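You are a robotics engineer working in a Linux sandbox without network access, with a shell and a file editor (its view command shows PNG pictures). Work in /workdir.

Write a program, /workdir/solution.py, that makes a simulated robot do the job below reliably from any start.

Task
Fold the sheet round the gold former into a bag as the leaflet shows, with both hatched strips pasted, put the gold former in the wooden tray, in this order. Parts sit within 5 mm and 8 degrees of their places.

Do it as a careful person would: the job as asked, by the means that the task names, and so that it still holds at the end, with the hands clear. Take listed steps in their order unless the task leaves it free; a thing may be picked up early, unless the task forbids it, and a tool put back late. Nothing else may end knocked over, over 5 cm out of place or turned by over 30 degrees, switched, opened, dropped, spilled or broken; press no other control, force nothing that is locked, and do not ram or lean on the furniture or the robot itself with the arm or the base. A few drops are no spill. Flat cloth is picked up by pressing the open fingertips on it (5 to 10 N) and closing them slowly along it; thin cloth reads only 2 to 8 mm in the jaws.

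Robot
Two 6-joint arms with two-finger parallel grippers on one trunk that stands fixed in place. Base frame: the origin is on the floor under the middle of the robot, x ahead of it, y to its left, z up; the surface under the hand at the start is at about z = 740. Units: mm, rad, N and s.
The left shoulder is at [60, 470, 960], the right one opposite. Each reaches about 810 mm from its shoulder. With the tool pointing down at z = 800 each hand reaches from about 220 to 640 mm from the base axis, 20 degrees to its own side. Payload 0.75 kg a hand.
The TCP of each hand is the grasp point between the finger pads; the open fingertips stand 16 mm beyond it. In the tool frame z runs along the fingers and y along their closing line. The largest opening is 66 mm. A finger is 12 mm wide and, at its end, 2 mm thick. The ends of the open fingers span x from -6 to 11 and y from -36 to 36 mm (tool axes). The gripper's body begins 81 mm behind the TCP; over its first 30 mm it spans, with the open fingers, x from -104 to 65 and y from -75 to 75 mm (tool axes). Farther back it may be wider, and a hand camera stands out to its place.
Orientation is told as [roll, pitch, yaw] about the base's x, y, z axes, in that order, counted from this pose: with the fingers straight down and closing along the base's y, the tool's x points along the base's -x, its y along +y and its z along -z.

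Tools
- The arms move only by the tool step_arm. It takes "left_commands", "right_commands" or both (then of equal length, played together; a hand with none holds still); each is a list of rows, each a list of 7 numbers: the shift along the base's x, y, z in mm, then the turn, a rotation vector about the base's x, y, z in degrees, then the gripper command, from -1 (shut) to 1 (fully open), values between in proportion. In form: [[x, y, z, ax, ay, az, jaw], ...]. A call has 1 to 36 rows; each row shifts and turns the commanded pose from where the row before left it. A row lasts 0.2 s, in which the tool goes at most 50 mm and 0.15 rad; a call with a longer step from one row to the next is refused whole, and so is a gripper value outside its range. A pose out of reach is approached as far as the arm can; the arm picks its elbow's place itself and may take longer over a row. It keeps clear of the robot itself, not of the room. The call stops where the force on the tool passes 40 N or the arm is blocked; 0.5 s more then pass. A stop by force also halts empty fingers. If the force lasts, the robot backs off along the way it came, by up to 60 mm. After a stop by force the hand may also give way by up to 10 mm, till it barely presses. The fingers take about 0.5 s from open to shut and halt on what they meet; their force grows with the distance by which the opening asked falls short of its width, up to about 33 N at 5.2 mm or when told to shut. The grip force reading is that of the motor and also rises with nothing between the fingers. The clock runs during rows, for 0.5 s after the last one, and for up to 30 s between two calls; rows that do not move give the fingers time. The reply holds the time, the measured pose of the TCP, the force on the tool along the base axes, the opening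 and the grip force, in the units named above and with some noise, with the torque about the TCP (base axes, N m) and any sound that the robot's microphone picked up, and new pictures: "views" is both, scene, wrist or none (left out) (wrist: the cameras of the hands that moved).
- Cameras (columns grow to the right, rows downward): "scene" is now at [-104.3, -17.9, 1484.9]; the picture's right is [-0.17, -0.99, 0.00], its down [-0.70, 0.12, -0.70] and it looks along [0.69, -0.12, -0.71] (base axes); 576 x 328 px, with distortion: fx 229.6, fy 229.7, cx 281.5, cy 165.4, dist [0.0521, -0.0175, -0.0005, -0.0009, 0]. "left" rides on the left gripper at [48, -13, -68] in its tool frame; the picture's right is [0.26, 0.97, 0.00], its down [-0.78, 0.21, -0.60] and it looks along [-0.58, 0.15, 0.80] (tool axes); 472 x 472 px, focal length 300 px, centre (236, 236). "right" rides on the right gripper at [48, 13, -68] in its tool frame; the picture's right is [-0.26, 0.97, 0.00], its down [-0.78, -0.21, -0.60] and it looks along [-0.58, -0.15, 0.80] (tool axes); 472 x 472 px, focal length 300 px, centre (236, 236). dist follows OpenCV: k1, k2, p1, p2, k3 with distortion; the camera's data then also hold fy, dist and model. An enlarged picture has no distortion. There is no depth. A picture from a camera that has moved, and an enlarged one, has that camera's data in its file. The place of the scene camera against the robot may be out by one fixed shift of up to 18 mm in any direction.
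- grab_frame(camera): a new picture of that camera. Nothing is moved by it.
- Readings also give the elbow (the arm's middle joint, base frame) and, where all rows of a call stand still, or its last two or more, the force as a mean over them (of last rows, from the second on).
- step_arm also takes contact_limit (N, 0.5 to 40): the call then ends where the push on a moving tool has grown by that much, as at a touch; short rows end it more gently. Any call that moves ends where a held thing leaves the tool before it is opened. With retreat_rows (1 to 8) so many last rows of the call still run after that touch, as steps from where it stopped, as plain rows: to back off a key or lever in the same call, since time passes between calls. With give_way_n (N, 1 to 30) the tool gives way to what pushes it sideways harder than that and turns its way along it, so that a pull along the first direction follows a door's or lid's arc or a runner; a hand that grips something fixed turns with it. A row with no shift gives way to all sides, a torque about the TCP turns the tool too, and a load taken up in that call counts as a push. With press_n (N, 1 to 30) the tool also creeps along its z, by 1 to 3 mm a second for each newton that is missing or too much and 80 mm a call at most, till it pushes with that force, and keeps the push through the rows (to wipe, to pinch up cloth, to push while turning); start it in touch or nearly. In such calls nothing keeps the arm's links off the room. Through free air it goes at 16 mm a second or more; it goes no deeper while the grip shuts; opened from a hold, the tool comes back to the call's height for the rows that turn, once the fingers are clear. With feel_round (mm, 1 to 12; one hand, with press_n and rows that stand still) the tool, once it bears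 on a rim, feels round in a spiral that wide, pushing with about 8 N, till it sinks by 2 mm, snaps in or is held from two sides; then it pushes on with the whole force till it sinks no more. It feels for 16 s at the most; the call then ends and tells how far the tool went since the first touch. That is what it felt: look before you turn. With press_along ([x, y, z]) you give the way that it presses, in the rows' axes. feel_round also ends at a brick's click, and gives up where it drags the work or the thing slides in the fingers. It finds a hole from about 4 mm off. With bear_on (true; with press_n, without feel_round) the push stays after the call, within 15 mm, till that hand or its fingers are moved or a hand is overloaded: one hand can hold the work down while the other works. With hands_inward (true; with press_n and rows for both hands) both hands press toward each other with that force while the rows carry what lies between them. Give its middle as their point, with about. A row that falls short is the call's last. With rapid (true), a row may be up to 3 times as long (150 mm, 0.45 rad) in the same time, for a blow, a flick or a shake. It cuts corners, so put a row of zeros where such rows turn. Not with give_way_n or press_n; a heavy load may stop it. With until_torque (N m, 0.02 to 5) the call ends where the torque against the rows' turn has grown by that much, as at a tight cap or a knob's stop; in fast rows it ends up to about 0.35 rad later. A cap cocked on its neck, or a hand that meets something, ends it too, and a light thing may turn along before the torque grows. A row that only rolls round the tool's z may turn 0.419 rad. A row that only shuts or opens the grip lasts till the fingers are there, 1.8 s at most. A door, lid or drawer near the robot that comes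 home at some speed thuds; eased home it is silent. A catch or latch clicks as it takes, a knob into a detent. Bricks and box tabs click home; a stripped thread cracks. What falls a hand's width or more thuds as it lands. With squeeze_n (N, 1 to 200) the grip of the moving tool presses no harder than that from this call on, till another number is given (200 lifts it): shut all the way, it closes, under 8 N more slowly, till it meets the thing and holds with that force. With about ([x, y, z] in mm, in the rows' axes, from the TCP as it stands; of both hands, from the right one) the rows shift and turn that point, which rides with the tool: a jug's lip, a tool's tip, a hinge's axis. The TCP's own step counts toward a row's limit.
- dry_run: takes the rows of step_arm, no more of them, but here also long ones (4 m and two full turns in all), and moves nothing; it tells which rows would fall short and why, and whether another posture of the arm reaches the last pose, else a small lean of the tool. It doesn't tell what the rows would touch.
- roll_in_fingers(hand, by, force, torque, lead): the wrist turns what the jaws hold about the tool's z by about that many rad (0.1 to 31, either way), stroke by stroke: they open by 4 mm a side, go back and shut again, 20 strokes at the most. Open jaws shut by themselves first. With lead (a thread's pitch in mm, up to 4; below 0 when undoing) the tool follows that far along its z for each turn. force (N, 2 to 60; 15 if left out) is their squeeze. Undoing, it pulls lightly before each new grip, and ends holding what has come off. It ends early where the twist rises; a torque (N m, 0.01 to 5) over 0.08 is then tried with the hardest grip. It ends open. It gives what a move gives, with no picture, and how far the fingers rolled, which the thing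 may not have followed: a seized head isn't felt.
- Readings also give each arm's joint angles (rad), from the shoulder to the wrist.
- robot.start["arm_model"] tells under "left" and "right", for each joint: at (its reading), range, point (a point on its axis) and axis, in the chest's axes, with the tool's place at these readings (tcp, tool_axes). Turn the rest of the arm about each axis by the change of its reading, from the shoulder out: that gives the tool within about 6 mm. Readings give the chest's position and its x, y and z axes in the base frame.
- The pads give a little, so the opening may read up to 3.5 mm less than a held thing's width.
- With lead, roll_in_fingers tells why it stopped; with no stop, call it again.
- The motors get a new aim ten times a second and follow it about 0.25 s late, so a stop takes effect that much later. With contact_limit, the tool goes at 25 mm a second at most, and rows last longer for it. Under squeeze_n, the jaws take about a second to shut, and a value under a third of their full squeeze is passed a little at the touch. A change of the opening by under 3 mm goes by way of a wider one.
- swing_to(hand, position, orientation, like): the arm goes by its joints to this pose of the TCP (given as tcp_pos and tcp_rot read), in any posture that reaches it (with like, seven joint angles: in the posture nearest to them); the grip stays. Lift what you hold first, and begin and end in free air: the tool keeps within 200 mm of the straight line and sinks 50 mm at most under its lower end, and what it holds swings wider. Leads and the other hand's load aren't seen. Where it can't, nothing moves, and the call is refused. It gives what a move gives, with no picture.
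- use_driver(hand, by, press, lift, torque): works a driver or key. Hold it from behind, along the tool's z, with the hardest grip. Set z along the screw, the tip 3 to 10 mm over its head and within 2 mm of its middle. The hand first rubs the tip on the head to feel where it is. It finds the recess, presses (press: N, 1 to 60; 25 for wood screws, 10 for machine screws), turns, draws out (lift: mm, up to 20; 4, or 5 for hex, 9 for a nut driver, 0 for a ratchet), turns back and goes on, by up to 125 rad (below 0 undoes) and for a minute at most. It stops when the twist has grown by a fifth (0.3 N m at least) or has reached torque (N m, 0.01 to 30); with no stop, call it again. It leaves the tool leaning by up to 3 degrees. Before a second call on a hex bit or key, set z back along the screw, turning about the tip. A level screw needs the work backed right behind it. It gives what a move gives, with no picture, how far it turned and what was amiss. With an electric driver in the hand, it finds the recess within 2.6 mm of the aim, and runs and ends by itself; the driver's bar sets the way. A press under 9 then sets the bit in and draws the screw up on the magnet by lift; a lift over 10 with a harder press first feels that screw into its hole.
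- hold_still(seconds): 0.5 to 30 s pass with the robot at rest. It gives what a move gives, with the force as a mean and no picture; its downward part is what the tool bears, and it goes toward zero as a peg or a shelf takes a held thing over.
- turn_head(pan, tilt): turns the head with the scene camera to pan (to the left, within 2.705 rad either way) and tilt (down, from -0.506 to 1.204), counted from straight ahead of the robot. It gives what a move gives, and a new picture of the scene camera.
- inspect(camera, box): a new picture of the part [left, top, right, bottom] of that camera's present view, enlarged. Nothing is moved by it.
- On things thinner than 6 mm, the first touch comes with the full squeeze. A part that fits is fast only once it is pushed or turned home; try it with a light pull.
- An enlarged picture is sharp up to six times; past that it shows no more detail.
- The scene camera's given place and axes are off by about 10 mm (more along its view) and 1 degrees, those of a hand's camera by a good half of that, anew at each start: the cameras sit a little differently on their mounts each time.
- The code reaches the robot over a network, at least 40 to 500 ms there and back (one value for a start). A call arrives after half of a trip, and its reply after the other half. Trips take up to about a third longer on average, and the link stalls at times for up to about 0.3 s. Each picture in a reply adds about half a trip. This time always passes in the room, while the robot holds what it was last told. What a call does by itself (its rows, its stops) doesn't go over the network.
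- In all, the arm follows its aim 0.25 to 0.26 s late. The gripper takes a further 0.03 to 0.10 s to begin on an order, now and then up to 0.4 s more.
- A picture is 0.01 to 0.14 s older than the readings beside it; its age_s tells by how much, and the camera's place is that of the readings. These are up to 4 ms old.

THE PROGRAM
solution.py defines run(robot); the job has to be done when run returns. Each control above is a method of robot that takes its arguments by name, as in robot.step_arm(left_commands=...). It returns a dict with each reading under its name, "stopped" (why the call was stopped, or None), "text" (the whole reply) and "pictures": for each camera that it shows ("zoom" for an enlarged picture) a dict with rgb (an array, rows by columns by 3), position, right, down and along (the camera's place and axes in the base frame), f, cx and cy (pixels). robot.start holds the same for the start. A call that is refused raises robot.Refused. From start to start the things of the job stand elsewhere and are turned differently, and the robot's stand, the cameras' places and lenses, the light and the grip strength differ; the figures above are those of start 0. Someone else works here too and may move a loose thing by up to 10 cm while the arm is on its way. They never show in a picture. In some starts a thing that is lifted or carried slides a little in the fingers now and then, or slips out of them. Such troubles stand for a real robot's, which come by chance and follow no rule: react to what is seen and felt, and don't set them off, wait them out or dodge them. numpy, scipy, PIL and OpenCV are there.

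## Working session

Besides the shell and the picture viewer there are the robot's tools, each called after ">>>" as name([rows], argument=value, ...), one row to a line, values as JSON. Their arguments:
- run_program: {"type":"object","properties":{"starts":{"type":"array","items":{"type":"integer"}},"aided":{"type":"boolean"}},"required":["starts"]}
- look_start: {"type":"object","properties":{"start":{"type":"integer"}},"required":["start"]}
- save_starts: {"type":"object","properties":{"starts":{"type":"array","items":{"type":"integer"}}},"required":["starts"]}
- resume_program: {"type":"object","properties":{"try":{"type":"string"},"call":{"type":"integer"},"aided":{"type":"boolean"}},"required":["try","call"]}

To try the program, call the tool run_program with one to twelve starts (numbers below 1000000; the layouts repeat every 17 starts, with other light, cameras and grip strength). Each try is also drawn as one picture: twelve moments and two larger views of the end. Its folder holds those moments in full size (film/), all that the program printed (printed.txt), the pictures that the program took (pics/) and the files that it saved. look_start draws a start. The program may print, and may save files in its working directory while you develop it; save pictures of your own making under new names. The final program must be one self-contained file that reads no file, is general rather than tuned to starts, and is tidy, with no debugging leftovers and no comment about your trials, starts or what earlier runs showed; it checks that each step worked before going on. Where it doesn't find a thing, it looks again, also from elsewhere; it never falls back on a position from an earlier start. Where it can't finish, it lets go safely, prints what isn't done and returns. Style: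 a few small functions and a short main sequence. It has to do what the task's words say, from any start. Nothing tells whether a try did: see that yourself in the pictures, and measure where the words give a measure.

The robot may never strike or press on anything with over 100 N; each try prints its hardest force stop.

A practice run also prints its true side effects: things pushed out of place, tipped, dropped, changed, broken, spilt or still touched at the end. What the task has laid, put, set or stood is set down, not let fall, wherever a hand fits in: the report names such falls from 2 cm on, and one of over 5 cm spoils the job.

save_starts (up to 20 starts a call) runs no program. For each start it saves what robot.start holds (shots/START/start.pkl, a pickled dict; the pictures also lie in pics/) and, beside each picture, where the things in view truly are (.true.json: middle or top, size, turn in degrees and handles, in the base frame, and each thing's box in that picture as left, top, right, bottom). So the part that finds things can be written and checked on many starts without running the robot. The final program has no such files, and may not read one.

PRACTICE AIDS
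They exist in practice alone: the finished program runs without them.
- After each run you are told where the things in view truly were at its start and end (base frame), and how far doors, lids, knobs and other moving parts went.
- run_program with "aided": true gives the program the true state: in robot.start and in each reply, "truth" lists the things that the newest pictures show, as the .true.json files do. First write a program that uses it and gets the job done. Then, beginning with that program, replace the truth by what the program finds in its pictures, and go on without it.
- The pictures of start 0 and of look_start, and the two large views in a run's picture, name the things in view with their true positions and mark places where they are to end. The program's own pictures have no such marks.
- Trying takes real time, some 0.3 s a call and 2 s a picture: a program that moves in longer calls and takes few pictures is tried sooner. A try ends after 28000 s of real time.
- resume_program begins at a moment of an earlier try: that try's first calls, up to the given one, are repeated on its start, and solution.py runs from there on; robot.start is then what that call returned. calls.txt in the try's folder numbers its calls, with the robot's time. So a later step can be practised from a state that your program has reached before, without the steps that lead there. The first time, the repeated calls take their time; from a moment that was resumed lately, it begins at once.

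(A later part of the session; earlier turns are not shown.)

```bash
cd /workdir && sed -n 1000,1420p /tmp/final.py
```

```text
        self.move(arm, (p + self.toward(*shift), r))

    def hand_view(self, arm, on_tool=False):
        """A new picture of a hand's camera, placed in the base frame or in the tool's axes."""
        view = View(self.robot.grab_frame(camera=arm.side)['pictures'][arm.side])
        view.pos, view.axes = arm.camera(None if on_tool else arm.q, arm.errors)
        return view

    def lookouts(self, state):
        """Views of a thing's last place and of the whole table by the scene camera, then by each hand that is free."""
        if state[X] > 0:
            yield self.eye.look(frame(state)[0], 700), None
        for width in (1350, 900):
            yield self.eye.look(np.array([410, 90, TABLE]), width), None
        for arm in self.arms:
            for turn in (0.3, 0.9) if arm.jaw or arm.width < 10 else ():
                self.travel(arm, np.array([turn, 0, 1.45, 0, 2, 0]))
                view = self.hand_view(arm)
                self.park(arm)
                yield view, arm

    def search(self, name, model, state, yaws=ALL_YAWS, width=560, rough=None):
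        """Finds a thing anywhere on the table, by a rough model first if one is given. Returns the fit."""
        spread = np.r_[PLACE * [1, 1, len(yaws) > 1], np.zeros(len(state) - 3)]
        for view, arm in self.lookouts(state):
            score, guess = locate(view, rough or model, yaws)
            if score > 0.35:
                guess = np.r_[guess, state[3:]]
                close = self.eye.look(frame(guess)[0] + 30 * Z, width)
                for v in (close, view) if arm else (close,):
                    fit = Fit(v, model, guess, spread).refine((16, 8), (COLOUR,)).refine((10, 5, 3))
                    if fit.share > 0.35:
                        return fit
        raise Trouble(f'the {name} is not to be seen')

    def find_holder(self):
        self.room.holder = self.search('holder', HOLDER, self.room.holder, [0], 400).state

    def find_tray(self):
        self.room.tray = self.search('tray', TRAY, self.room.tray, ALL_YAWS[18:54]).state

    def find_work(self):
        fit = self.search('sheet', WORK, self.work, rough=wrapped_former() if self.work[R_BACK] > 1 else FORMER)
        self.work = fit.state
        return fit

    def confirm(self, model, state, within=5):
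        """Makes sure, with the hands on the spot, that a thing still lies where it was found."""
        view = self.eye.look(model.corners(state).mean(0), 560)
        fit = Fit(view, model, state, np.r_[0.06 * within * PLACE, np.zeros(len(state) - 3)]).refine((within, 3))
        if fit.share < 0.35 or np.abs(model.corners(fit.state) - model.corners(state)).max() > within:
            raise Trouble('a thing is not where it was expected')
        return view

    def confirm_tray(self):
        """Its edges alone would not tell of a shift along its length, so no table may show where it should be."""
        view = self.confirm(TRAY, self.room.tray, within=12)
        inside = cv2.erode(paint(view, TRAY, self.room.tray), np.ones((7, 7))) == WOOD
        bare = (view.yellow < 0.13) & (view.light > -0.2)
        if bare[inside].mean() > 0.08:
            raise Trouble('the tray has been moved')

    def viewpoints(self, arm, count):
        """Postures, as unlike as can be, from which the hand camera sees the work."""
        target, dice = self.at(0, 0, 35), np.random.default_rng(0)
        aside, tilt, roll, far = dice.uniform([-50, 0, -95, 190], [50, 60, 95, 320], (500, 4)).T
        r = hand(arm.bearing(target) + aside, tilt, roll)
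        q = arm.solve(target - r @ arm.mount[1] @ unit([0, -0.3, 1]) * far[:, None], r, arm.mount[0], 1)
        options = np.array([o for o in q[leeway(q) > 0.15] if self.gap(arm, o) > 45])
        if not len(options):
            return []
        chosen = [options.mean(0)]
        for _ in range(count):
            apart = np.linalg.norm((options[:, None] - chosen) * [2, 2, 2, 1, 1.5, 0.7], axis=2).min(1)
            chosen.append(options[apart.argmax()])
        return sorted(chosen[1:], key=lambda o: o[3] - 0.5 * o[5])

    def calibrate(self, arm, count):
        """Shows the flat work to the scene camera and then, from so many postures, to a hand's camera."""
        view = self.find_work().view
        self.survey.new_station(self.work, 5 * PLACE)
        self.survey.add(self.eye, None, sight_work(view, self.work, 0.02, 15))
        pictures, good, arm.jaw = [], 0, OPEN
        for q in self.viewpoints(arm, count):
            pictures.append(self.travel(arm, q, margin=42, views='wrist')['pictures'][arm.side])
            view = View(pictures[-1])
            view.pos, view.axes = arm.camera(arm.q, arm.errors)
            self.work[:3] = self.survey.station
            fit = sight_work(view, self.work, 0.06, 10, arm.pose()[0])
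            if fit.share > 0.6:
                self.survey.add(arm, arm.q, fit)
                good += 1
        self.park(arm)
        if good < 0.6 * count:
            raise Trouble(f'the {arm.side} camera does not make out the sheet')
        fit = sight_fingers(arm, pictures)
        if fit.share > 0.6:
            self.survey.add(arm, None, fit)
        self.work[:3] = self.survey.station
        self.confirm(WORK, self.work)


# ---------------------------------------------------------------- shifting the work to where the hands can get at it

class Push:
    """Fingertips bear on a point of the former and drive it, with its sheet, straight on or round a pivot."""
    SHARES = np.linspace(0, 1, 13)
    FARTHEST, WIDEST = 120, np.radians(72)

    def __init__(self, contact, heading, pivot=None):
        self.ahead, self.pivot, self.strokes = rz(np.radians(heading))[:, 0], pivot, []
        self.sense = 0 if pivot is None else np.sign((contact[0] - pivot) * heading)
        for tilt in (25, 0):
            for aside in (0, 90, -90, 180) if self.sense else (0, 180):
                overhang = 0.4 - np.tan(np.radians(tilt)) * np.cos(np.radians(aside))
                touch = contact - self.ahead * (5 + 17 * max(overhang, 0))
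                places = [touch - 10 * self.ahead + 55 * Z, touch - 10 * self.ahead, touch]
                self.strokes.append(Stroke(places, heading + aside, tilt, 0, 0 if self.sense else OPEN, (3, 0, 16)))

    def stations(self, start, shares=SHARES):
        turn = self.sense * self.WIDEST * shares
        if self.sense:
            local = np.c_[self.pivot * (1 - np.cos(turn)), -self.pivot * np.sin(turn), turn]
        else:
            local = np.outer(self.FARTHEST * shares, self.ahead)
        return carried((start, rz(start[..., YAW])), local)


def side_pushes(handle_pivot):
    return [Push((u, v * sign, z), 90 * sign, pivot) for sign in (1, -1)
            for u, v, z, pivot in ((8, -49.5, 32, None), (133, -14, 22, handle_pivot), (-64, -49.5, 32, 110))]


TUBE_PUSHES = [Push((92.7, 0, 32), 180)] + side_pushes(-88)
SHEET_PUSHES = [Push((92.7, 0, 32), 180)] + side_pushes(-50) + [Push((-77.3, 0, 32), 0)]
YAW_WEIGHT = np.array([1, 1, 130])


def footprint(state):
    """Points along the edges of the work, in its own axes."""
    corners = WORK.corners(np.r_[0, 0, 0, state[3:]]) - TABLE * Z
    panels = corners[16:56].reshape(-1, 4, 3)
    edges = [panels + (np.roll(panels, 1, 1) - panels) * k / 3 for k in range(3)]
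    return np.unique(np.vstack([corners[8:16], np.reshape(edges, (-1, 3))]).round(), axis=0)


def least_room(needs, stations):
    """The least of the rooms that several needs have at each station."""
    room = np.full(len(stations), 20.0)
    for need in needs:
        hopeful = room > -8
        if hopeful.any():
            room[hopeful] = np.minimum(room[hopeful], need(stations[hopeful]))
    return room


def outcomes(bench, pushes, starts):
    """All that one push can do from these stations: rows of station, cost, and numbers of start, push and share."""
    shape, rows = footprint(bench.work), []
    for k, push in enumerate(pushes):
        stations = push.stations(starts)
        gap = np.minimum.accumulate(bench.room.clearance(shape, stations[:, 1:]), 1)
        room = np.max([bench.room.rate(arm, s.riding(stations), 1) for arm in bench.arms for s in push.strokes], 0)[:, 3:]
        i, j = np.nonzero((gap > -6) & (room > 4))
        cost = 4 * np.maximum(6 - gap[i, j], 0) + 2 * np.maximum(12 - room[i, j], 0)
        rows.append(np.c_[stations[i, j + 1], cost, i, np.full(len(i), k), j + 1])
    return np.vstack(rows)


def first_push(bench, pushes, goals, needs, enough):
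    """Beam search for a short row of pushes that ends at a good station; gives the first one and its share, if any."""
    tree = cKDTree(np.vstack([goals + [0, 0, 2 * np.pi * k] for k in (-1, 0, 1)]) * YAW_WEIGHT)
    beam = np.r_[bench.work[:2], wrap(bench.work[YAW]), np.zeros(4)][None]
    for depth in range(9):
        found = outcomes(bench, pushes, beam[:, :3])
        if not len(found):
            break
        if depth:
            parents = beam[found[:, 4].astype(int)]
            found[:, 3], found[:, 5:] = found[:, 3] + parents[:, 3], parents[:, 5:]
        distance = tree.query(found[:, :3] * YAW_WEIGHT)[0]
        near = found[distance < 20]
        room = least_room(needs, near[:, :3])
        if (room >= enough).any():
            best = near[np.where(room >= enough, room - 0.2 * near[:, 3] - 0.05 * near[:, 6], -np.inf).argmax()]
            return pushes[int(best[5])], int(best[6])
        found = found[np.argsort(distance + found[:, 3])]
        beam = found[np.sort(np.unique(np.round(found[:, :3] * YAW_WEIGHT / 35), axis=0, return_index=True)[1])[:30]]
    return None


def shove(bench, push, count):
    stations = push.stations(bench.work[:3])[:count + 1]
    ways = [stroke.riding(stations) for stroke in push.strokes]
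    arm = max(bench.arms, key=lambda a: bench.choose(a, ways)[0])
    way = ways[bench.approach(arm, ways)]
    bench.confirm(WORK, bench.work)
    bench.follow(arm, way[1:2])
    bench.follow(arm, way[2:], free=False)
    bench.work[:3] = stations[-1]
    bench.lift(arm, *-8 * push.ahead)
    bench.park(arm)


def arrange(bench, pushes, needs, yaws):
    """Pushes the work about until it lies at one of these yaws (degrees) with room for what is to be done next."""
    grid = np.array(np.meshgrid(np.arange(330, 521, 13), np.arange(-80, 281, 13), np.radians(yaws))).reshape(3, -1).T
    room = least_room(needs, grid)
    enough = min(14, room.max() - 3)
    for _ in range(16):
        if least_room(needs, bench.work[None, :3])[0] >= max(enough - 4, -5):
            return
        plan = first_push(bench, pushes, grid[room >= enough], needs, max(enough, -4))
        enough -= 0.5 if plan else 4
        if plan:
            shove(bench, *plan)
            bench.confirm_tray()
            bench.find_work()
    raise Trouble('the work cannot be pushed to where the hands can get at it')


# ---------------------------------------------------------------- the paste bottle

BOTTLE_RADIUS, BAND_TO_NOZZLE = 19.2, 101.0


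def thickest_patch(mask):
    """Pixels (column, row) of the patch of a mask that has the largest solid core."""
    labels = cv2.connectedComponents(cv2.morphologyEx(mask.astype(np.uint8), cv2.MORPH_OPEN, np.ones((3, 3))))[1]
    core = labels[cv2.erode(mask.astype(np.uint8), np.ones((4, 4))) > 0]
    return np.argwhere(labels == (np.bincount(core).argmax() if len(core) else -1))[:, ::-1]


def sight_band(view, axis):
    """Middle of the bottle's blue band, by its width, and the bottle's direction, by its slant."""
    pixels = thickest_patch(view.blue)
    if len(pixels) < 150:
        raise Trouble('the paste bottle is not to be seen')
    rays = view.ray(pixels)
    for _ in range(4):
        ahead = unit(np.cross(np.cross(axis, rays.mean(0)), axis))
        aside = np.cross(axis, ahead)
        angle = np.arctan2(rays @ aside, rays @ ahead)
        middle, far = (angle.max() + angle.min()) / 2, BOTTLE_RADIUS / np.sin(np.ptp(angle) / 2)
        centre = view.pos + far * (ahead * np.cos(middle) + aside * np.sin(middle))
        depth = np.sqrt(np.abs(BOTTLE_RADIUS ** 2 - (far * np.sin(angle - middle)) ** 2))
        reach = (far * np.cos(angle - middle) - depth) / np.hypot(rays @ aside, rays @ ahead)
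        points = (view.pos + rays * reach[:, None] - centre)[depth > 7]
        terms = np.c_[np.ones(len(points)), points @ ahead, points @ aside]
        along, a, b = np.linalg.lstsq(terms, points @ axis, rcond=None)[0]
        centre, axis = centre + along * axis, unit(axis - a * ahead - b * aside)
    return centre, axis


def strip(state, name, along, across=0.0):
    """A point of a hatched strip in the sheet's axes: along and across run from -1 to 1."""
    along, across = np.asarray(along, float)[..., None], np.asarray(across, float)[..., None]
    if name == 'side':
        root, outward, _ = WORK.wing(state, -1)[1]
        return root + (50.6 + 8.1 * across) * outward + (2.7 + 69 * along) * U
    root, outward = WORK.bottom(state, 0), WORK.bottom(state, 1) - WORK.bottom(state, 0)
    return root + (31.4 + 9 * across) * outward + 26 * along * [0, 1, 0]


def bare_spots(bench, name):
    """The places along a strip at which the scene camera shows blue hatching all the way across, so no paste."""
    along = np.linspace(-0.88, 0.88, 16) if name == 'side' else np.linspace(-0.7, 0.7, 5)
    view = bench.eye.look(bench.at(*strip(bench.work, name, 0)), 400)
    fit = Fit(view, WORK, bench.work, 0, 0.001, 2).refine((6, 3))
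    nearby = along[:, None, None] + np.linspace(-1, 1, 15) / len(along)
    points = strip(bench.work, name, nearby, np.linspace(-0.7, 0.7, 15)[:, None])
    pixels = view.project(WORK.place(bench.work, points), *fit.camera())
    blue, seen = -view.sample(view.yellow, pixels).mean(2), view.sample(view.dark, pixels).mean((1, 2)) < 0.1
    return along[seen & (blue.min(1) > 0.35 * np.median(blue.max(1)))]


class Bottle:
    """The paste bottle in the left hand, from its holder and back."""
    GRIP_LEVEL, BAND_LEVEL, REST_LEVEL, CARRY_LEVEL, LEAN = TABLE + 104, TABLE + 114, TABLE + 18, TABLE + 95, 30
    ASIDE = (-40, -20, -60, -5)  # headings off the arm's plane, which keep the wrist from going straight
    NOZZLE = (GRIP_LEVEL - REST_LEVEL) * -Z @ hand(0, LEAN)

    def __init__(self, bench):
        self.bench, self.arm = bench, bench.left
        self.home = self.heading = self.nozzle = self.axis = None

    def take(self):
        bench, arm = self.bench, self.arm
        place = np.r_[bench.room.holder[:2], self.GRIP_LEVEL]
        turns = hand(arm.bearing(place) + self.ASIDE, self.LEAN)
        ways = [Way(place - [[55], [0]] * r[:, 2], np.array([r, r]), OPEN, TCP) for r in turns]
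        r = turns[bench.approach(arm, ways, bends=(1,))]
        view = bench.hand_view(arm)
        band = view.on_level(view.project(sight_band(view, -Z)[0]), self.BAND_LEVEL)
        if np.linalg.norm(band[:2] - place[:2]) > 36:
            raise Trouble('the paste bottle is not in its holder')
        bench.move(arm, (np.r_[band[:2], self.GRIP_LEVEL], r), point=TCP, within=2)
        bench.grip(arm, 0)
        self.heading, self.nozzle, self.axis = self.facing(), self.NOZZLE, unit(self.NOZZLE)
        self.watch()
        self.home = np.r_[arm.pose(point=self.nozzle - 32 * self.axis)[0][:2], min(self.level(), self.REST_LEVEL + 4)]

    def level(self):
        return self.arm.pose(point=self.nozzle)[0][2]

    def watch(self):
        """Looks how the bottle lies in the fingers now. Returns how far (mm) its nozzle has slid."""
        band, axis = sight_band(self.bench.hand_view(self.arm, on_tool=True), self.axis)
        if self.arm.width < 25 or np.linalg.norm(np.cross(band, axis)) > 20:
            raise Trouble('the paste bottle is not in the hand')
        before, self.nozzle, self.axis = self.nozzle, band + BAND_TO_NOZZLE * axis, axis
        return np.linalg.norm(self.nozzle - before)

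    def carry(self, *places, heading, **options):
        """Takes the nozzle through places with the bottle upright."""
        upright = hand(heading, np.degrees(np.arctan2(self.axis[0], self.axis[2])))
        self.bench.move(self.arm, *[(p, upright) for p in places], point=self.nozzle, **options)

    def facing(self):
        ahead = self.arm.pose()[1][:, 2]
        return np.degrees(np.arctan2(ahead[1], ahead[0]))

    def lift(self):
        for _ in range(3):
            place = self.arm.pose(point=self.nozzle)[0]
            if place[2] < self.CARRY_LEVEL - 9:
                self.carry(np.r_[place[:2], self.CARRY_LEVEL], heading=self.facing(), free=False)
                self.watch()

    def fly(self, place, heading):
        self.lift()
        self.carry(np.r_[place[:2], self.CARRY_LEVEL], heading=heading, step=16)
        self.watch()

    def hover(self, place, heading):
        for _ in range(3):
            self.carry(place, heading=heading, within=1.5)
            if self.watch() < 2.5:
                break

    def draw(self, ends):
        rooms = np.minimum(line_rooms(self.bench, ends), 15)
        heading = self.arm.bearing(ends.mean(0)) + self.ASIDE[rooms.argmax()]
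        self.fly(ends[0], heading)
        self.bench.confirm(WORK, self.bench.work, within=10 if self.bench.brace else 5)
        self.hover(ends[0] + 15 * Z, heading)
        self.carry(*ends, ends[1] + 15 * Z, heading=heading, step=4, free=False)
        self.fly(self.home, self.heading)

    def sink(self, place):
        """Takes the nozzle toward a place in the holder, and tells whether it has got that far down."""
        with suppress(Trouble):
            self.carry(place, heading=self.heading, step=4.5, free=False)
        self.watch()
        return self.level() < place[2] + 4.5

    def put_back(self):
        """Lowers the bottle into its holder. If it lands on the rim or on the ring in there, it is tried aside."""
        bench, arm = self.bench, self.arm
        self.watch()
        if np.linalg.norm((arm.pose(point=self.nozzle)[0] - self.home)[:2]) > 15:
            self.fly(self.home, self.heading)
        self.hover(self.home + 62 * Z, self.heading)
        for k in range(14):
            seat, high = self.home + np.sqrt(k) * rz(2.4 * k)[:, 0], self.level() - self.home[2]
            self.sink(seat + min(high + 9, 52) * Z)
            if all(self.sink(seat + z * Z) for z in (27, 11, 2) if z < high):
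                break
        bench.grip(arm, OPEN)
        p, r = arm.pose()
        bench.move(arm, (p + 70 * Z - 20 * r[:, 2], r), step=14)


def line_rooms(bench, ends):
    """The room for drawing the nozzle between two ends, for each of the hand's headings."""
    bearing = bench.left.bearing(ends.mean(-2, keepdims=True))
    ways = [Way(ends, hand(bearing + aside, Bottle.LEAN), 2 * BOTTLE_RADIUS, Bottle.NOZZLE) for aside in Bottle.ASIDE]
    return np.array([bench.room.rate(bench.left, way, 1)[..., -1] for way in ways])


def paste_room(bench, name, stations):
    return line_rooms(bench, carried(frame(stations), strip(FLAT, name, (-1, 1)))).max(0)


def paste(bench, name):
    """Draws paste along a strip, and again a little lower wherever none has been laid."""
    bottle, bare = Bottle(bench), np.array([-1.0, 1.0])
    bench.find_holder()
    bottle.take()
    try:
        bottle.lift()
        if np.linalg.norm(bottle.nozzle - Bottle.NOZZLE) > 22:
            raise Trouble('the paste bottle has slid in the fingers')
        for depth in (1, 3, 5):
            span = np.clip([bare.max() + 0.3, bare.min() - 0.4], -1.04 if name == 'side' else -1.12, 1)
            bottle.draw(WORK.place(bench.work, strip(bench.work, name, span, 0.2 * (name == 'bottom')) - depth * Z))
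            bare = bare_spots(bench, name)
            if not len(bare):
                break
    finally:
        bottle.put_back()
    if len(bare) > 1:
        raise Trouble(f'the {name} strip takes no paste')


# ---------------------------------------------------------------- the tube: sides up, left back down, right back on top

def blade(roll):
    """The tip of the lower finger of an open hand that is rolled by a quarter turn."""
    return 3, 34.3 * np.sign(roll), 16


def wing_stroke(sign, keys, roll=0):
    """A stroke across the left (1) or the right (-1) wing. Each key is a distance from the middle, a height and a tilt."""
    v, z, tilt = np.transpose(keys)
    return Stroke(np.c_[0 * v, sign * v - 0.6, z], -90 * sign, tilt, roll, OPEN, blade(roll) if roll else TIP)


def scoops(sign):
    keys = ((168, 60, 25), (165, 13, 25), (140, 12, 25), (125, 25, 30), (100, 42, 36), (75, 48, 42), (51, 43, 47),
            (105, 48, 38), (142, 62, 30))
```

```bash
cd /workdir && sed -n 1420,1840p /tmp/final.py
```

```text
            (105, 48, 38), (142, 62, 30))
    return [wing_stroke(sign, keys, roll) for roll in (90, -90)]


def side_stroke(sign):
    return wing_stroke(sign, ((147, 100, 32), (143, 52, 34), (118, 68, 44), (86, 76, 52), (54, 44, 55)))


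def back_stroke(sign):
    keys = ((60, 50), (56, 86), (33, 76), (27, 57)) if sign > 0 else ((60, 50), (56, 94), (15, 84), (0, 58))
    return wing_stroke(sign, [(v, z, 55) for v, z in keys])


def wing_room(bench, arm, strokes, stations):
    """The room that an arm has for some strokes on the wing that lies on its side."""
    signs, room = wing_of(arm, stations), np.zeros(len(stations))
    for sign in set(signs):
        room[signs == sign] = bench.room.best(arm, strokes(sign), stations[signs == sign])
    return room


def wing_of(arm, station):
    return -SENSE[arm.side] * np.sign(np.cos(station[..., YAW]))


def tube_needs(bench):
    needs = [lambda s: 100 * (np.abs(np.cos(s[:, YAW])) - 0.65), lambda s: s[:, X] - 318,
             lambda s: 3 * bench.room.clearance(footprint(FLAT), s), partial(paste_room, bench, 'side')]
    for strokes in (lambda sign: [side_stroke(sign)], lambda sign: [back_stroke(sign)], scoops):
        needs += [partial(wing_room, bench, arm, strokes) for arm in bench.arms]
    return needs


def together(bench, ways, part, **options):
    paths = {arm: arm.line(*way[part].poses(), point=way.point, step=6) for arm, way in ways.items()}
    bench.rig.play(paths, **options)


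def start_both(bench, strokes):
    ways = {}
    for arm in bench.arms:
        options = [stroke.at(bench.work) for stroke in strokes(wing_of(arm, bench.work))]
        ways[arm] = options[bench.approach(arm, options)]
    return ways


def raise_wings(bench):
    """Both hands scoop the wings up at once, so that their pushes on the work cancel."""
    ways = start_both(bench, scoops)
    bench.confirm(WORK, bench.work)
    together(bench, ways, slice(1, 2))
    together(bench, ways, slice(2, -2), free=False)
    bench.robot.hold_still(seconds=5)
    together(bench, ways, slice(-2, None), free=False)
    bench.work[[L_SIDE, R_SIDE, L_BACK, R_BACK]] = np.radians([48, 48, 8, 8])


def find_mouth(bench):
    """How far along the former its top is covered by paper."""
    view, u = bench.eye.look(bench.at(0, 0, 25), 400), np.arange(-77, 92)
    pixels = view.project(WORK.place(bench.work, box(u, (-30, 0, 30), (50,)).reshape(-1, 3, 3)))
    paper = 1 - 2 * view.sample(view.gold, pixels) - view.sample(view.dark, pixels)
    return u[np.cumsum(paper.mean(1)).argmax()]


def fold_tube(bench):
    ways = start_both(bench, lambda sign: [side_stroke(sign)])
    bench.confirm(WORK, bench.work)
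    together(bench, ways, slice(1, None), free=False)
    arms = sorted(bench.arms, key=lambda a: -wing_of(a, bench.work))
    for arm, force in zip(arms, (4, 7)):
        bench.follow(arm, back_stroke(wing_of(arm, bench.work)).at(bench.work), step=6, free=False)
        arm.push = -force * Z
        bench.rig.play({arm: [arm.aim]}, free=False, ease=False)
    bench.robot.hold_still(seconds=6)
    bench.work[[L_SIDE, R_SIDE, L_BACK, R_BACK]] = np.pi / 2
    for arm in arms:
        bench.lift(arm, 0, 25 * wing_of(arm, bench.work), 30)
    bench.park()
    if find_mouth(bench) < 40:
        bench.work[[L_SIDE, R_SIDE, L_BACK, R_BACK]] = np.radians(48)
        raise Trouble('the seam has sprung open')


# ---------------------------------------------------------------- the tube's end: tucks in, points down, bottom up

END = np.array([-80.0, 0, 25])
BRACES = [Stroke([(126, 0, 80), (126, 0, 27)], 180, tilt, 180, 55, TCP) for tilt in (33, 27)]


class Brace:
    """The right hand holds the former by its handle. Its readings tell where the work yields to."""

    def __init__(self, bench, model):
        self.bench, self.arm = bench, bench.right
        take_handle(bench, self.arm, [stroke.at(bench.work) for stroke in BRACES], model, bench.work)
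        p, r = self.arm.pose(point=TCP)
        self.marks = (WORK.place(bench.work, [END, (126, 0, 25)]) - p) @ r
        self.posture, self.rise = self.arm.aim, 0.0
        self.against(None, 0)

    def track(self):
        if self.arm.width < 20:
            raise Trouble('the handle has slipped out of the fingers')
        end, handle = carried(self.arm.pose(point=TCP), self.marks)
        u = unit((handle - end)[:2])
        self.bench.work[:3] = *end[:2] - END[0] * u, np.arctan2(u[1], u[0])
        self.rise = np.clip(handle[2] - TABLE - 26, 0, 4)

    def against(self, way, force, down=0.0, **options):
        """Runs a way of the left hand that pushes along the former with this force, while the right one answers it."""
        bench, left = self.bench, self.bench.left
        left.push, self.arm.push = bench.toward(force, 0, -down), bench.toward(-0.9 * force, 0, -3 - 2 * self.rise)
        paths = {left: left.line(*way.poses(), point=way.point, **options)} if way else {}
        bench.rig.play({**paths, self.arm: [self.posture]}, free=False, ease=not (force or down))
        self.track()


def take_handle(bench, arm, ways, model, state):
    """Shuts a hand on the former's handle at the second pose of one of the ways, and returns that way's number."""
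    k = bench.approach(arm, ways)
    bench.confirm(model, state)
    bench.follow(arm, ways[k][1:2], within=1.5)
    if not 22 < bench.grip(arm, 0) < 33:
        raise Trouble('the hand has missed the handle')
    return k


def flap_strokes(flap, roll, nearer):
    """The blade lays a flap over by its far end, bears on it close to its crease, and draws back for a look."""
    s, heading, tilt, view = 1 if flap in (L_TUCK, L_POINT) else -1, 0, 55, (-138, 0, 24)
    if flap in (L_TUCK, R_TUCK):
        lay = [(-130, 0, 66), (-101, 68, 66), (-101, 68, 24), (-98.5, 43, 24), (-90, 35, 24), (-83, 32, 24),
               (-100, 43, 24)]
        crease, heading, tilt = [(u, 45.5 + nearer, 24) for u in (-92, -80, -78, -102)], -8 * s, 50
    elif flap in (L_POINT, R_POINT):
        lay = [(-130, 0, 64), (-112, 25, 64), (-100, 25, 62), (-98, 25, 50), (-92, 25, 45)]
        crease = [(u, 25, 46.7 - 0.65 * s + nearer) for u in (-88, -81.5, -79.5, -104)]
    else:
        lay = [(-142, 0, 35), (-142, 0, 15), (-140, 0, 3), (-118, 0, 3), (-114, 0, 14), (-104, 0, 25)]
        crease, view = [(u, 0, 31) for u in (-93, -83, -81, -105)], (-130, 40 * np.sign(roll), 50)
    places = np.array(lay + crease + [(-126, 0.6 * crease[3][1], crease[3][2] + 6), view]) * [1, s, 1]
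    return Stroke(places, np.r_[[0] * len(lay), [heading] * 3, 0, 0, 0], tilt, roll, OPEN, blade(roll))


def blade_reach(roll):
    """The outermost poses of all strokes at the tube's end."""
    keys = np.array([(-130, 0, 66, 0, 55), (-101, 68, 24, 0, 50), (-80, 45, 24, -8, 50), (-126, 27, 30, 0, 50),
                     (-140, 0, 3, 0, 55), (-130, 40 * np.sign(roll), 50, 0, 55), (-126, -27, 30, 0, 50),
                     (-101, -68, 24, 0, 50), (-80, -45, 24, 8, 50), (-80, -25, 47, 0, 55)])
    return Stroke(keys[:, :3], keys[:, 3], keys[:, 4], roll, OPEN, blade(roll))


BLADE_ROLLS = (-90, 90)
# For each flap the force that sets it, and the least angle (degrees) at which it must stay.
PRESSES = {L_TUCK: (17, 63), R_TUCK: (17, 63), L_POINT: (21, 63), R_POINT: (23, 63), BOTTOM: (14, 80)}


def hooks(start, end, v):
    """One finger of the open hand comes down on the former behind the bag's mouth; the other stays above the bag."""
    keys = (start - 12, 78), (start, 60), (start, 48), (end - 15, 48)
    places = [(u, v, z) for u, z in keys]
    return [Stroke(places, heading, tilt, -12, OPEN, (8, -33.4, 16)) for heading, tilt in ((80, 45), (72, 38))]


def end_needs(bench):
    def in_sight(stations):
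        sight = bench.eye.whole.pos - carried(frame(stations), END[None])[:, 0]
        return 3 * (23 - 41 * (sight * frame(stations)[1][..., 0]).sum(1) / sight[:, 2])
    room, lane = bench.room, np.vstack([footprint(bench.work), box((-255, -190), (-51, 51), (1, 50))])
    return [lambda s: 100 * (-np.sin(s[:, YAW]) - 0.5), lambda s: s[:, X] - 318, in_sight,
            lambda s: 3 * room.clearance(lane, s), lambda s: 0.5 * room.inset((-185, -75, 0), s),
            partial(room.best, bench.right, BRACES), partial(room.best, bench.left, hooks(87, -86, -25)),
            partial(room.best, bench.left, [*map(blade_reach, BLADE_ROLLS)]), partial(paste_room, bench, 'bottom')]


def look_at_end(bench):
    """Fits the work to what the left hand's camera shows of it."""
    left = bench.left
    fit = Fit(bench.hand_view(left), WORK, bench.work, 0, 0.02, 4, bench.at(*END)).refine((16, 8, 5, 3))
    return fit


def fold_flap(bench, flap, roll, nearer, force):
    """Folds one flap of the end and returns the angle (degrees) at which it stays."""
    stroke, left, brace = flap_strokes(flap, roll, nearer), bench.left, bench.brace
    bench.follow(left, stroke.at(bench.work)[:3], step=12, within=1.5)
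    bench.follow(left, stroke.at(bench.work)[3:-6], step=5, free=False)
    brace.track()
    way = stroke.at(bench.work)
    bench.follow(left, way[-6:-4], step=5, free=False, ease=False)
    brace.against(way[-4:-3], force, down=2)
    if flap == BOTTOM:
        bench.robot.hold_still(seconds=6)
    brace.against(way[-3:-2], 0)
    bench.follow(left, stroke.at(bench.work)[-2:])
    bench.work[flap] = np.radians(84)
    if flap == BOTTOM:
        bench.work[[L_TUCK, R_TUCK, L_POINT, R_POINT, BOTTOM]] = np.pi / 2
    fit = look_at_end(bench)
    bench.work[flap] = fit.scan(flap, np.radians(np.arange(0, 91 if flap == BOTTOM else 85, 6)))
    return np.degrees(bench.work[flap])


def fold_flaps(bench, *flaps):
    """Folds flaps in their order, each again and harder if it springs back."""
    roll = BLADE_ROLLS[bench.approach(bench.left, [blade_reach(roll).at(bench.work) for roll in BLADE_ROLLS])]
    for flap in flaps:
        force, enough = PRESSES[flap]
        angles = (fold_flap(bench, flap, roll, nearer, force + more) for nearer, more in ((0, 0), (1.5, 3), (-1, 4)))
        if not any(angle > enough for angle in angles):
            raise Trouble('a flap springs back')
    bench.park(bench.left)


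def close_end(bench):
    """The bottom strip is pasted last, so that its paste is fresh when the flap comes up."""
    fold_flaps(bench, L_TUCK, R_TUCK, L_POINT, R_POINT)
    paste(bench, 'bottom')
    fold_flaps(bench, BOTTOM)


def drive_mouth(bench, start, end, v):
    """A fingertip slides along the former's top and drives the bag's mouth before it. Returns how far it got.

    Both arms are led by a force that grows as the fingertip lags; else they would rise, and the bag would jam.
    """
    left, brace, u = bench.left, bench.brace, bench.toward(*U)
    ways = [stroke.at(bench.work) for stroke in hooks(start, end, v)]
    way = ways[bench.approach(left, ways)]
    bench.follow(left, way[1:2], within=1.5)
    bench.follow(left, way[2:3], step=4, free=False, ease=False)
    brace.against(way[2:3], 0, down=4)
    way, aim, reached = way[2:3], start, start
    way.places[0, 2] = left.pose(point=way.point)[0][2]
    with suppress(Trouble):
        while reached > end and reached - aim < 24:
            force = 11 + np.clip(reached - aim, 0, 11)
            aim, way.places = aim - 6, way.places - 6 * u
            brace.against(way, -force, down=np.interp(aim, (-50, 0), (4 + 0.4 * force, 4)), step=4)
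            reached = (left.pose(point=way.point)[0] - bench.at(0, 0, 0)) @ u
    back = left.pose(point=way.point)[0] + 5 * u
    brace.against(Way(back + [0 * Z, 20 * Z], way.turns[[0, 0]], OPEN, way.point), 0)
    return reached


def push_bag_off(bench):
    """The push begins beside the right hand and ends on the middle line, where it does not cock the bag."""
    for _ in range(6):
        bench.park(bench.left)
        mouth = find_mouth(bench)
        if mouth < -72:
            return
        if mouth > 58:
            mouth = drive_mouth(bench, min(mouth + 5, 88), 58, -25)
        if mouth <= 58:
            drive_mouth(bench, mouth + 8, -86, 1.5)
    raise Trouble('the bag does not come off the former')


# ---------------------------------------------------------------- the former into the tray

def handle_grip(u, heading, tilt, roll):
    """Down to the handle and up with it. The former's far end is raised more, as it may droop in the fingers."""
    return Stroke([(u, 0, z) for z in (80, 26, 58)], heading, tilt + np.r_[0, 0, 5 if heading else -5], roll, 55, TCP)


GRIPS = [handle_grip(u, heading, tilt, roll) for tilt in (10, 0, 20, 27, 35)
         for u, heading, roll in ((114, 180, 0), (119, 180, 180), (123, 0, 0)) if heading or tilt < 25]
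MIDDLE = 33.7  # of the former with its handle, along u


def carry_ways(start, end):
    """Ways that take the former by the handle and carry it from one station to another, turning late or early."""
    share = np.r_[np.linspace(0, 1, 19), 1]
    a, b = (s[:2] + MIDDLE * rz(s[YAW])[:2, 0] for s in (start, end))
    for lateness in (2, 1, 0.6):
        yaws = start[YAW] + wrap(end[YAW] - start[YAW]) * share ** lateness
        stations = np.c_[a + np.outer(share, b - a) - MIDDLE * rz(yaws)[:, :2, 0], yaws]
        for stroke in GRIPS:
            way, last = stroke.riding(stations), stroke.at(end)
            way.places[-1], way.turns[-1] = last.places[1] + 4 * Z, last.turns[1]
            yield way


def best_carry(bench, start, ends):
    """Room, arm, ways and end of the best carry to one of some stations."""
    options = [(arm, list(carry_ways(start, end)), end) for end in ends for arm in bench.arms[::-1]]
    return max(((min(bench.choose(*o[:2])[0], 7), *o) for o in options), key=lambda o: o[0])


def lift_former(bench, arm, way, former):
    """The hand's camera must show the former alike before and after the lift, else it has slid in the fingers."""
    before = bench.hand_view(arm)
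    bench.follow(arm, way[2:3], within=2)
    after, colours = bench.hand_view(arm), paint(before, FORMER, former)
    kept = np.r_[after.gold[before.gold & (colours == GOLD)], after.wood[before.wood & (colours == WOOD)]]
    if kept.sum() < 0.8 * len(kept):
        bench.move(arm, (way.places[1] + 12 * Z, way.turns[1]), point=TCP, step=4, free=False)
        raise Trouble('the former has slid in the fingers')


def carry_former(bench, former, ends):
    _, arm, ways, end = best_carry(bench, former, ends)
    way = ways[take_handle(bench, arm, ways, FORMER, former)]
    lift_former(bench, arm, way, former)
    try:
        bench.follow(arm, way[2:-1], step=16, within=2)
        bench.confirm_tray()
    except Trouble:
        passed = 2 + np.linalg.norm(way.places[2:-1] - arm.pose(point=TCP)[0], axis=1).argmin()
        bench.follow(arm, way[passed:0:-1], free=False)
        raise
    bench.follow(arm, way[-1:], step=4, free=False)
    bench.grip(arm, 50)
    bench.park()
    bench.confirm(FORMER, end, within=18)


def put_former_in_tray(bench):
    """Where no hand can go all the way, the former is first set down at a better place."""
    tray, former = bench.room.tray, bench.search('former', FORMER, bench.work[:3]).state
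    ends = [np.r_[tray[:2] - MIDDLE * rz(yaw)[:2, 0], yaw] for yaw in (tray[YAW] + np.pi, tray[YAW])]
    if best_carry(bench, former, ends)[0] < 2:
        stops = former + box((0, -50, 50), (-30, -70, 0), (0, -0.4, 0.4))
        shape = np.vstack([box(np.linspace(-77, 93, 6), (-49, 49), (1,)), HANDLE])
        stop = max(stops[bench.room.clearance(shape, stops) > 12], default=former,
                   key=lambda s: min(best_carry(bench, former, [s])[0], best_carry(bench, s, ends)[0]))
        carry_former(bench, former, [stop])
        former = bench.search('former', FORMER, stop).state
    carry_former(bench, former, ends)


# ---------------------------------------------------------------- the job

def look_round(bench):
    bench.survey = Survey(bench.rig, bench.eye)
    bench.find_holder()
    bench.find_tray()


def gauge(bench):
    bench.calibrate(bench.left, 9)
    bench.calibrate(bench.right, 7)
    bench.room.back = max(bench.room.back, WORK.corners(bench.work)[:, 0].max())


def lay_out_sheet(bench):
    bench.find_holder()
    bench.find_tray()
    bench.find_work()
    arrange(bench, SHEET_PUSHES, tube_needs(bench), np.r_[-30:31:10, 150:211:10])


def hold_tube(bench):
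    """Turns the tube's end to the left hand and takes the handle. A bag that is partly off is taken as it lies."""
    bench.find_tray()
    if np.degrees(bench.work[BOTTOM]) > PRESSES[BOTTOM][1]:
        view, models = bench.eye.look(bench.at(0, 0, 0), 700), map(wrapped_former, np.linspace(81.5, -77, 21))
        model = max(models, key=lambda m: locate(view, m, bench.work[YAW] + ALL_YAWS[30:43])[0])
        bench.work[:3] = bench.search('former', model, bench.work[:3]).state
    else:
        model = bench.find_work().model
        arrange(bench, TUBE_PUSHES, end_needs(bench), np.r_[-118:-55:8])
    bench.brace = Brace(bench, model)


def let_go(bench):
    """Ends all pushes, opens a hand that holds something, and takes both hands up and away."""
    for arm in bench.arms:
        for _ in range(2):
            with suppress(Trouble, bench.robot.Refused):
                arm.push = np.zeros(3)
                bench.rig.play({arm: [arm.q]}, free=False)
                if arm.width > arm.jaw + 10:
                    bench.grip(arm, min(arm.width + 24, OPEN))
                bench.park(arm)
                break


def carry_out(bench, prepare, steps):
    """Does some steps in their order, preparing anew after any trouble. Returns the names of those left undone."""
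    left = list(steps)
    for _ in range(4):
        try:
            prepare(bench)
            while left:
                steps[left[0]](bench)
                del left[0]
            break
        except (Trouble, bench.robot.Refused) as trouble:
            print(f'Trouble while {left[0]}: {trouble}')
        finally:
            let_go(bench)
    return left


STAGES = ((look_round, {'gauging arms and cameras': gauge}),
          (lay_out_sheet, {'pasting the side strip': partial(paste, name='side'),
                           'raising the sides': raise_wings,
                           'closing the back seam': fold_tube}),
          (hold_tube, {'folding and pasting the bottom': close_end,
                       'taking the bag off the former': push_bag_off}),
          (Bench.find_tray, {'putting the former in the tray': put_former_in_tray}))


def run(robot):
    bench = Bench(robot)
    for k, (prepare, steps) in enumerate(STAGES):
        undone = carry_out(bench, prepare, steps)
        if undone:
            print('Not done:', ', '.join(undone + [name for _, later in STAGES[k + 1:] for name in later]))
            return
    print('The bag is folded and pasted, and the former lies in the tray.')
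```

```bash
cd /workdir; grep -n 'DBG' src/*.py | cut -c1-170
```

```text
src/bench.py:51:        if min(lacks): print('   lacks', np.array(lacks), wanted)  # DBG
src/bench.py:121:            print('   search', name, round(score, 2), guess[:3] * [1, 1, 57.3], end='')  # DBG
src/bench.py:127:                    print(' fit', round(fit.share, 2), fit.count, fit.state[:3] * [1, 1, 57.3]); show(fit, name)  # DBG
src/bench.py:147:        print('   confirm', round(fit.share, 2), fit.count, (fit.state - state)[:3] * [1, 1, 57.3])  # DBG
src/bench.py:149:            show(fit, 'moved')  # DBG
src/bench.py:158:        print('   tray bare', bare[inside].mean())  # DBG
src/bench.py:189:            print(round(fit.share, 2), fit.x[-3:], end=' ')  # DBG
src/bench.py:197:        print('fingers', round(fit.share, 2))  # DBG
src/bottle.py:55:    print('   blue', (100 * blue.min(1)).round(), (100 * blue.max(1)).round(), seen * 1); show(fit, 'paste')  # DBG
src/bottle.py:77:        print('   band', band)  # DBG
src/bottle.py:95:        t = self.bench.robot.truth.get('paste bottle'); print('   nozzle', self.nozzle, self.axis * 57, round(self.level()), self.arm.pose(point=self.noz
src/bottle.py:156:        print('   back', bench.robot.grab_frame(camera='left') and bench.robot.truth.get('paste bottle'))  # DBG
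src/end.py:99:    print('   end fit', round(fit.share, 2), fit.count, fit.x[-6:-3] * 57.3, fit.x[-3:] @ rz(bench.work[YAW]))  # DBG
src/end.py:112:    print('   tip', (left.pose(point=np.array(blade(roll)))[0] - bench.at(0, 0, 0)) @ rz(bench.work[YAW]), 'end z', carried(brace.arm.pose(point=TCP), brac
src/end.py:122:    show(fit, f'flap{flap}'); tell(bench, f'seen {57.3 * bench.work[flap]:.0f}')  # DBG
src/end.py:140:    tell(bench, '== flaps'); keep(bench, 'flaps')  # DBG
src/end.py:164:            F = rz(bench.work[YAW]); print('   ', round(aim), (left.pose(point=way.point)[0] - bench.at(0, 0, 0)) @ F, carried(brace.arm.pose(point=TCP), b
src/end.py:167:    tell(bench, 'off', way.point)  # DBG
src/end.py:222:    print('   lift kept', round(kept.mean(), 2), len(kept))  # DBG
src/end.py:231:    print('   grip', ways.index(way), arm.side, end * [1, 1, 57.3])  # DBG
src/end.py:235:        tell(bench, 'over')  # DBG
src/main.py:56:            tell(bench, '== ' + prepare.__name__); keep(bench, prepare.__name__)  # DBG
src/main.py:59:                tell(bench, '== ' + left[0]); keep(bench, left[0])  # DBG
src/main.py:64:            print(traceback.format_exc()[-700:]); tell(bench, 'TROUBLE')  # DBG
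src/push.py:86:            print('   plan', depth + 1, best[:3] * [1, 1, 57.3], best[3:])  # DBG
src/push.py:104:    print('   pushed by', arm.side, 'to', stations[-1] * [1, 1, 57.3])  # DBG
src/push.py:113:        print('   stations', room.max(), enough, (room >= enough).sum(), least_room(needs, bench.work[None, :3]))  # DBG
src/tube.py:72:    tell(bench, 'released')  # DBG
src/tube.py:81:    print('   mouth', u[np.cumsum(paper.mean(1)).argmax()])  # DBG
src/vision.py:213:        print('   scan', k, (support - max(support)).round().astype(int))  # DBG
```

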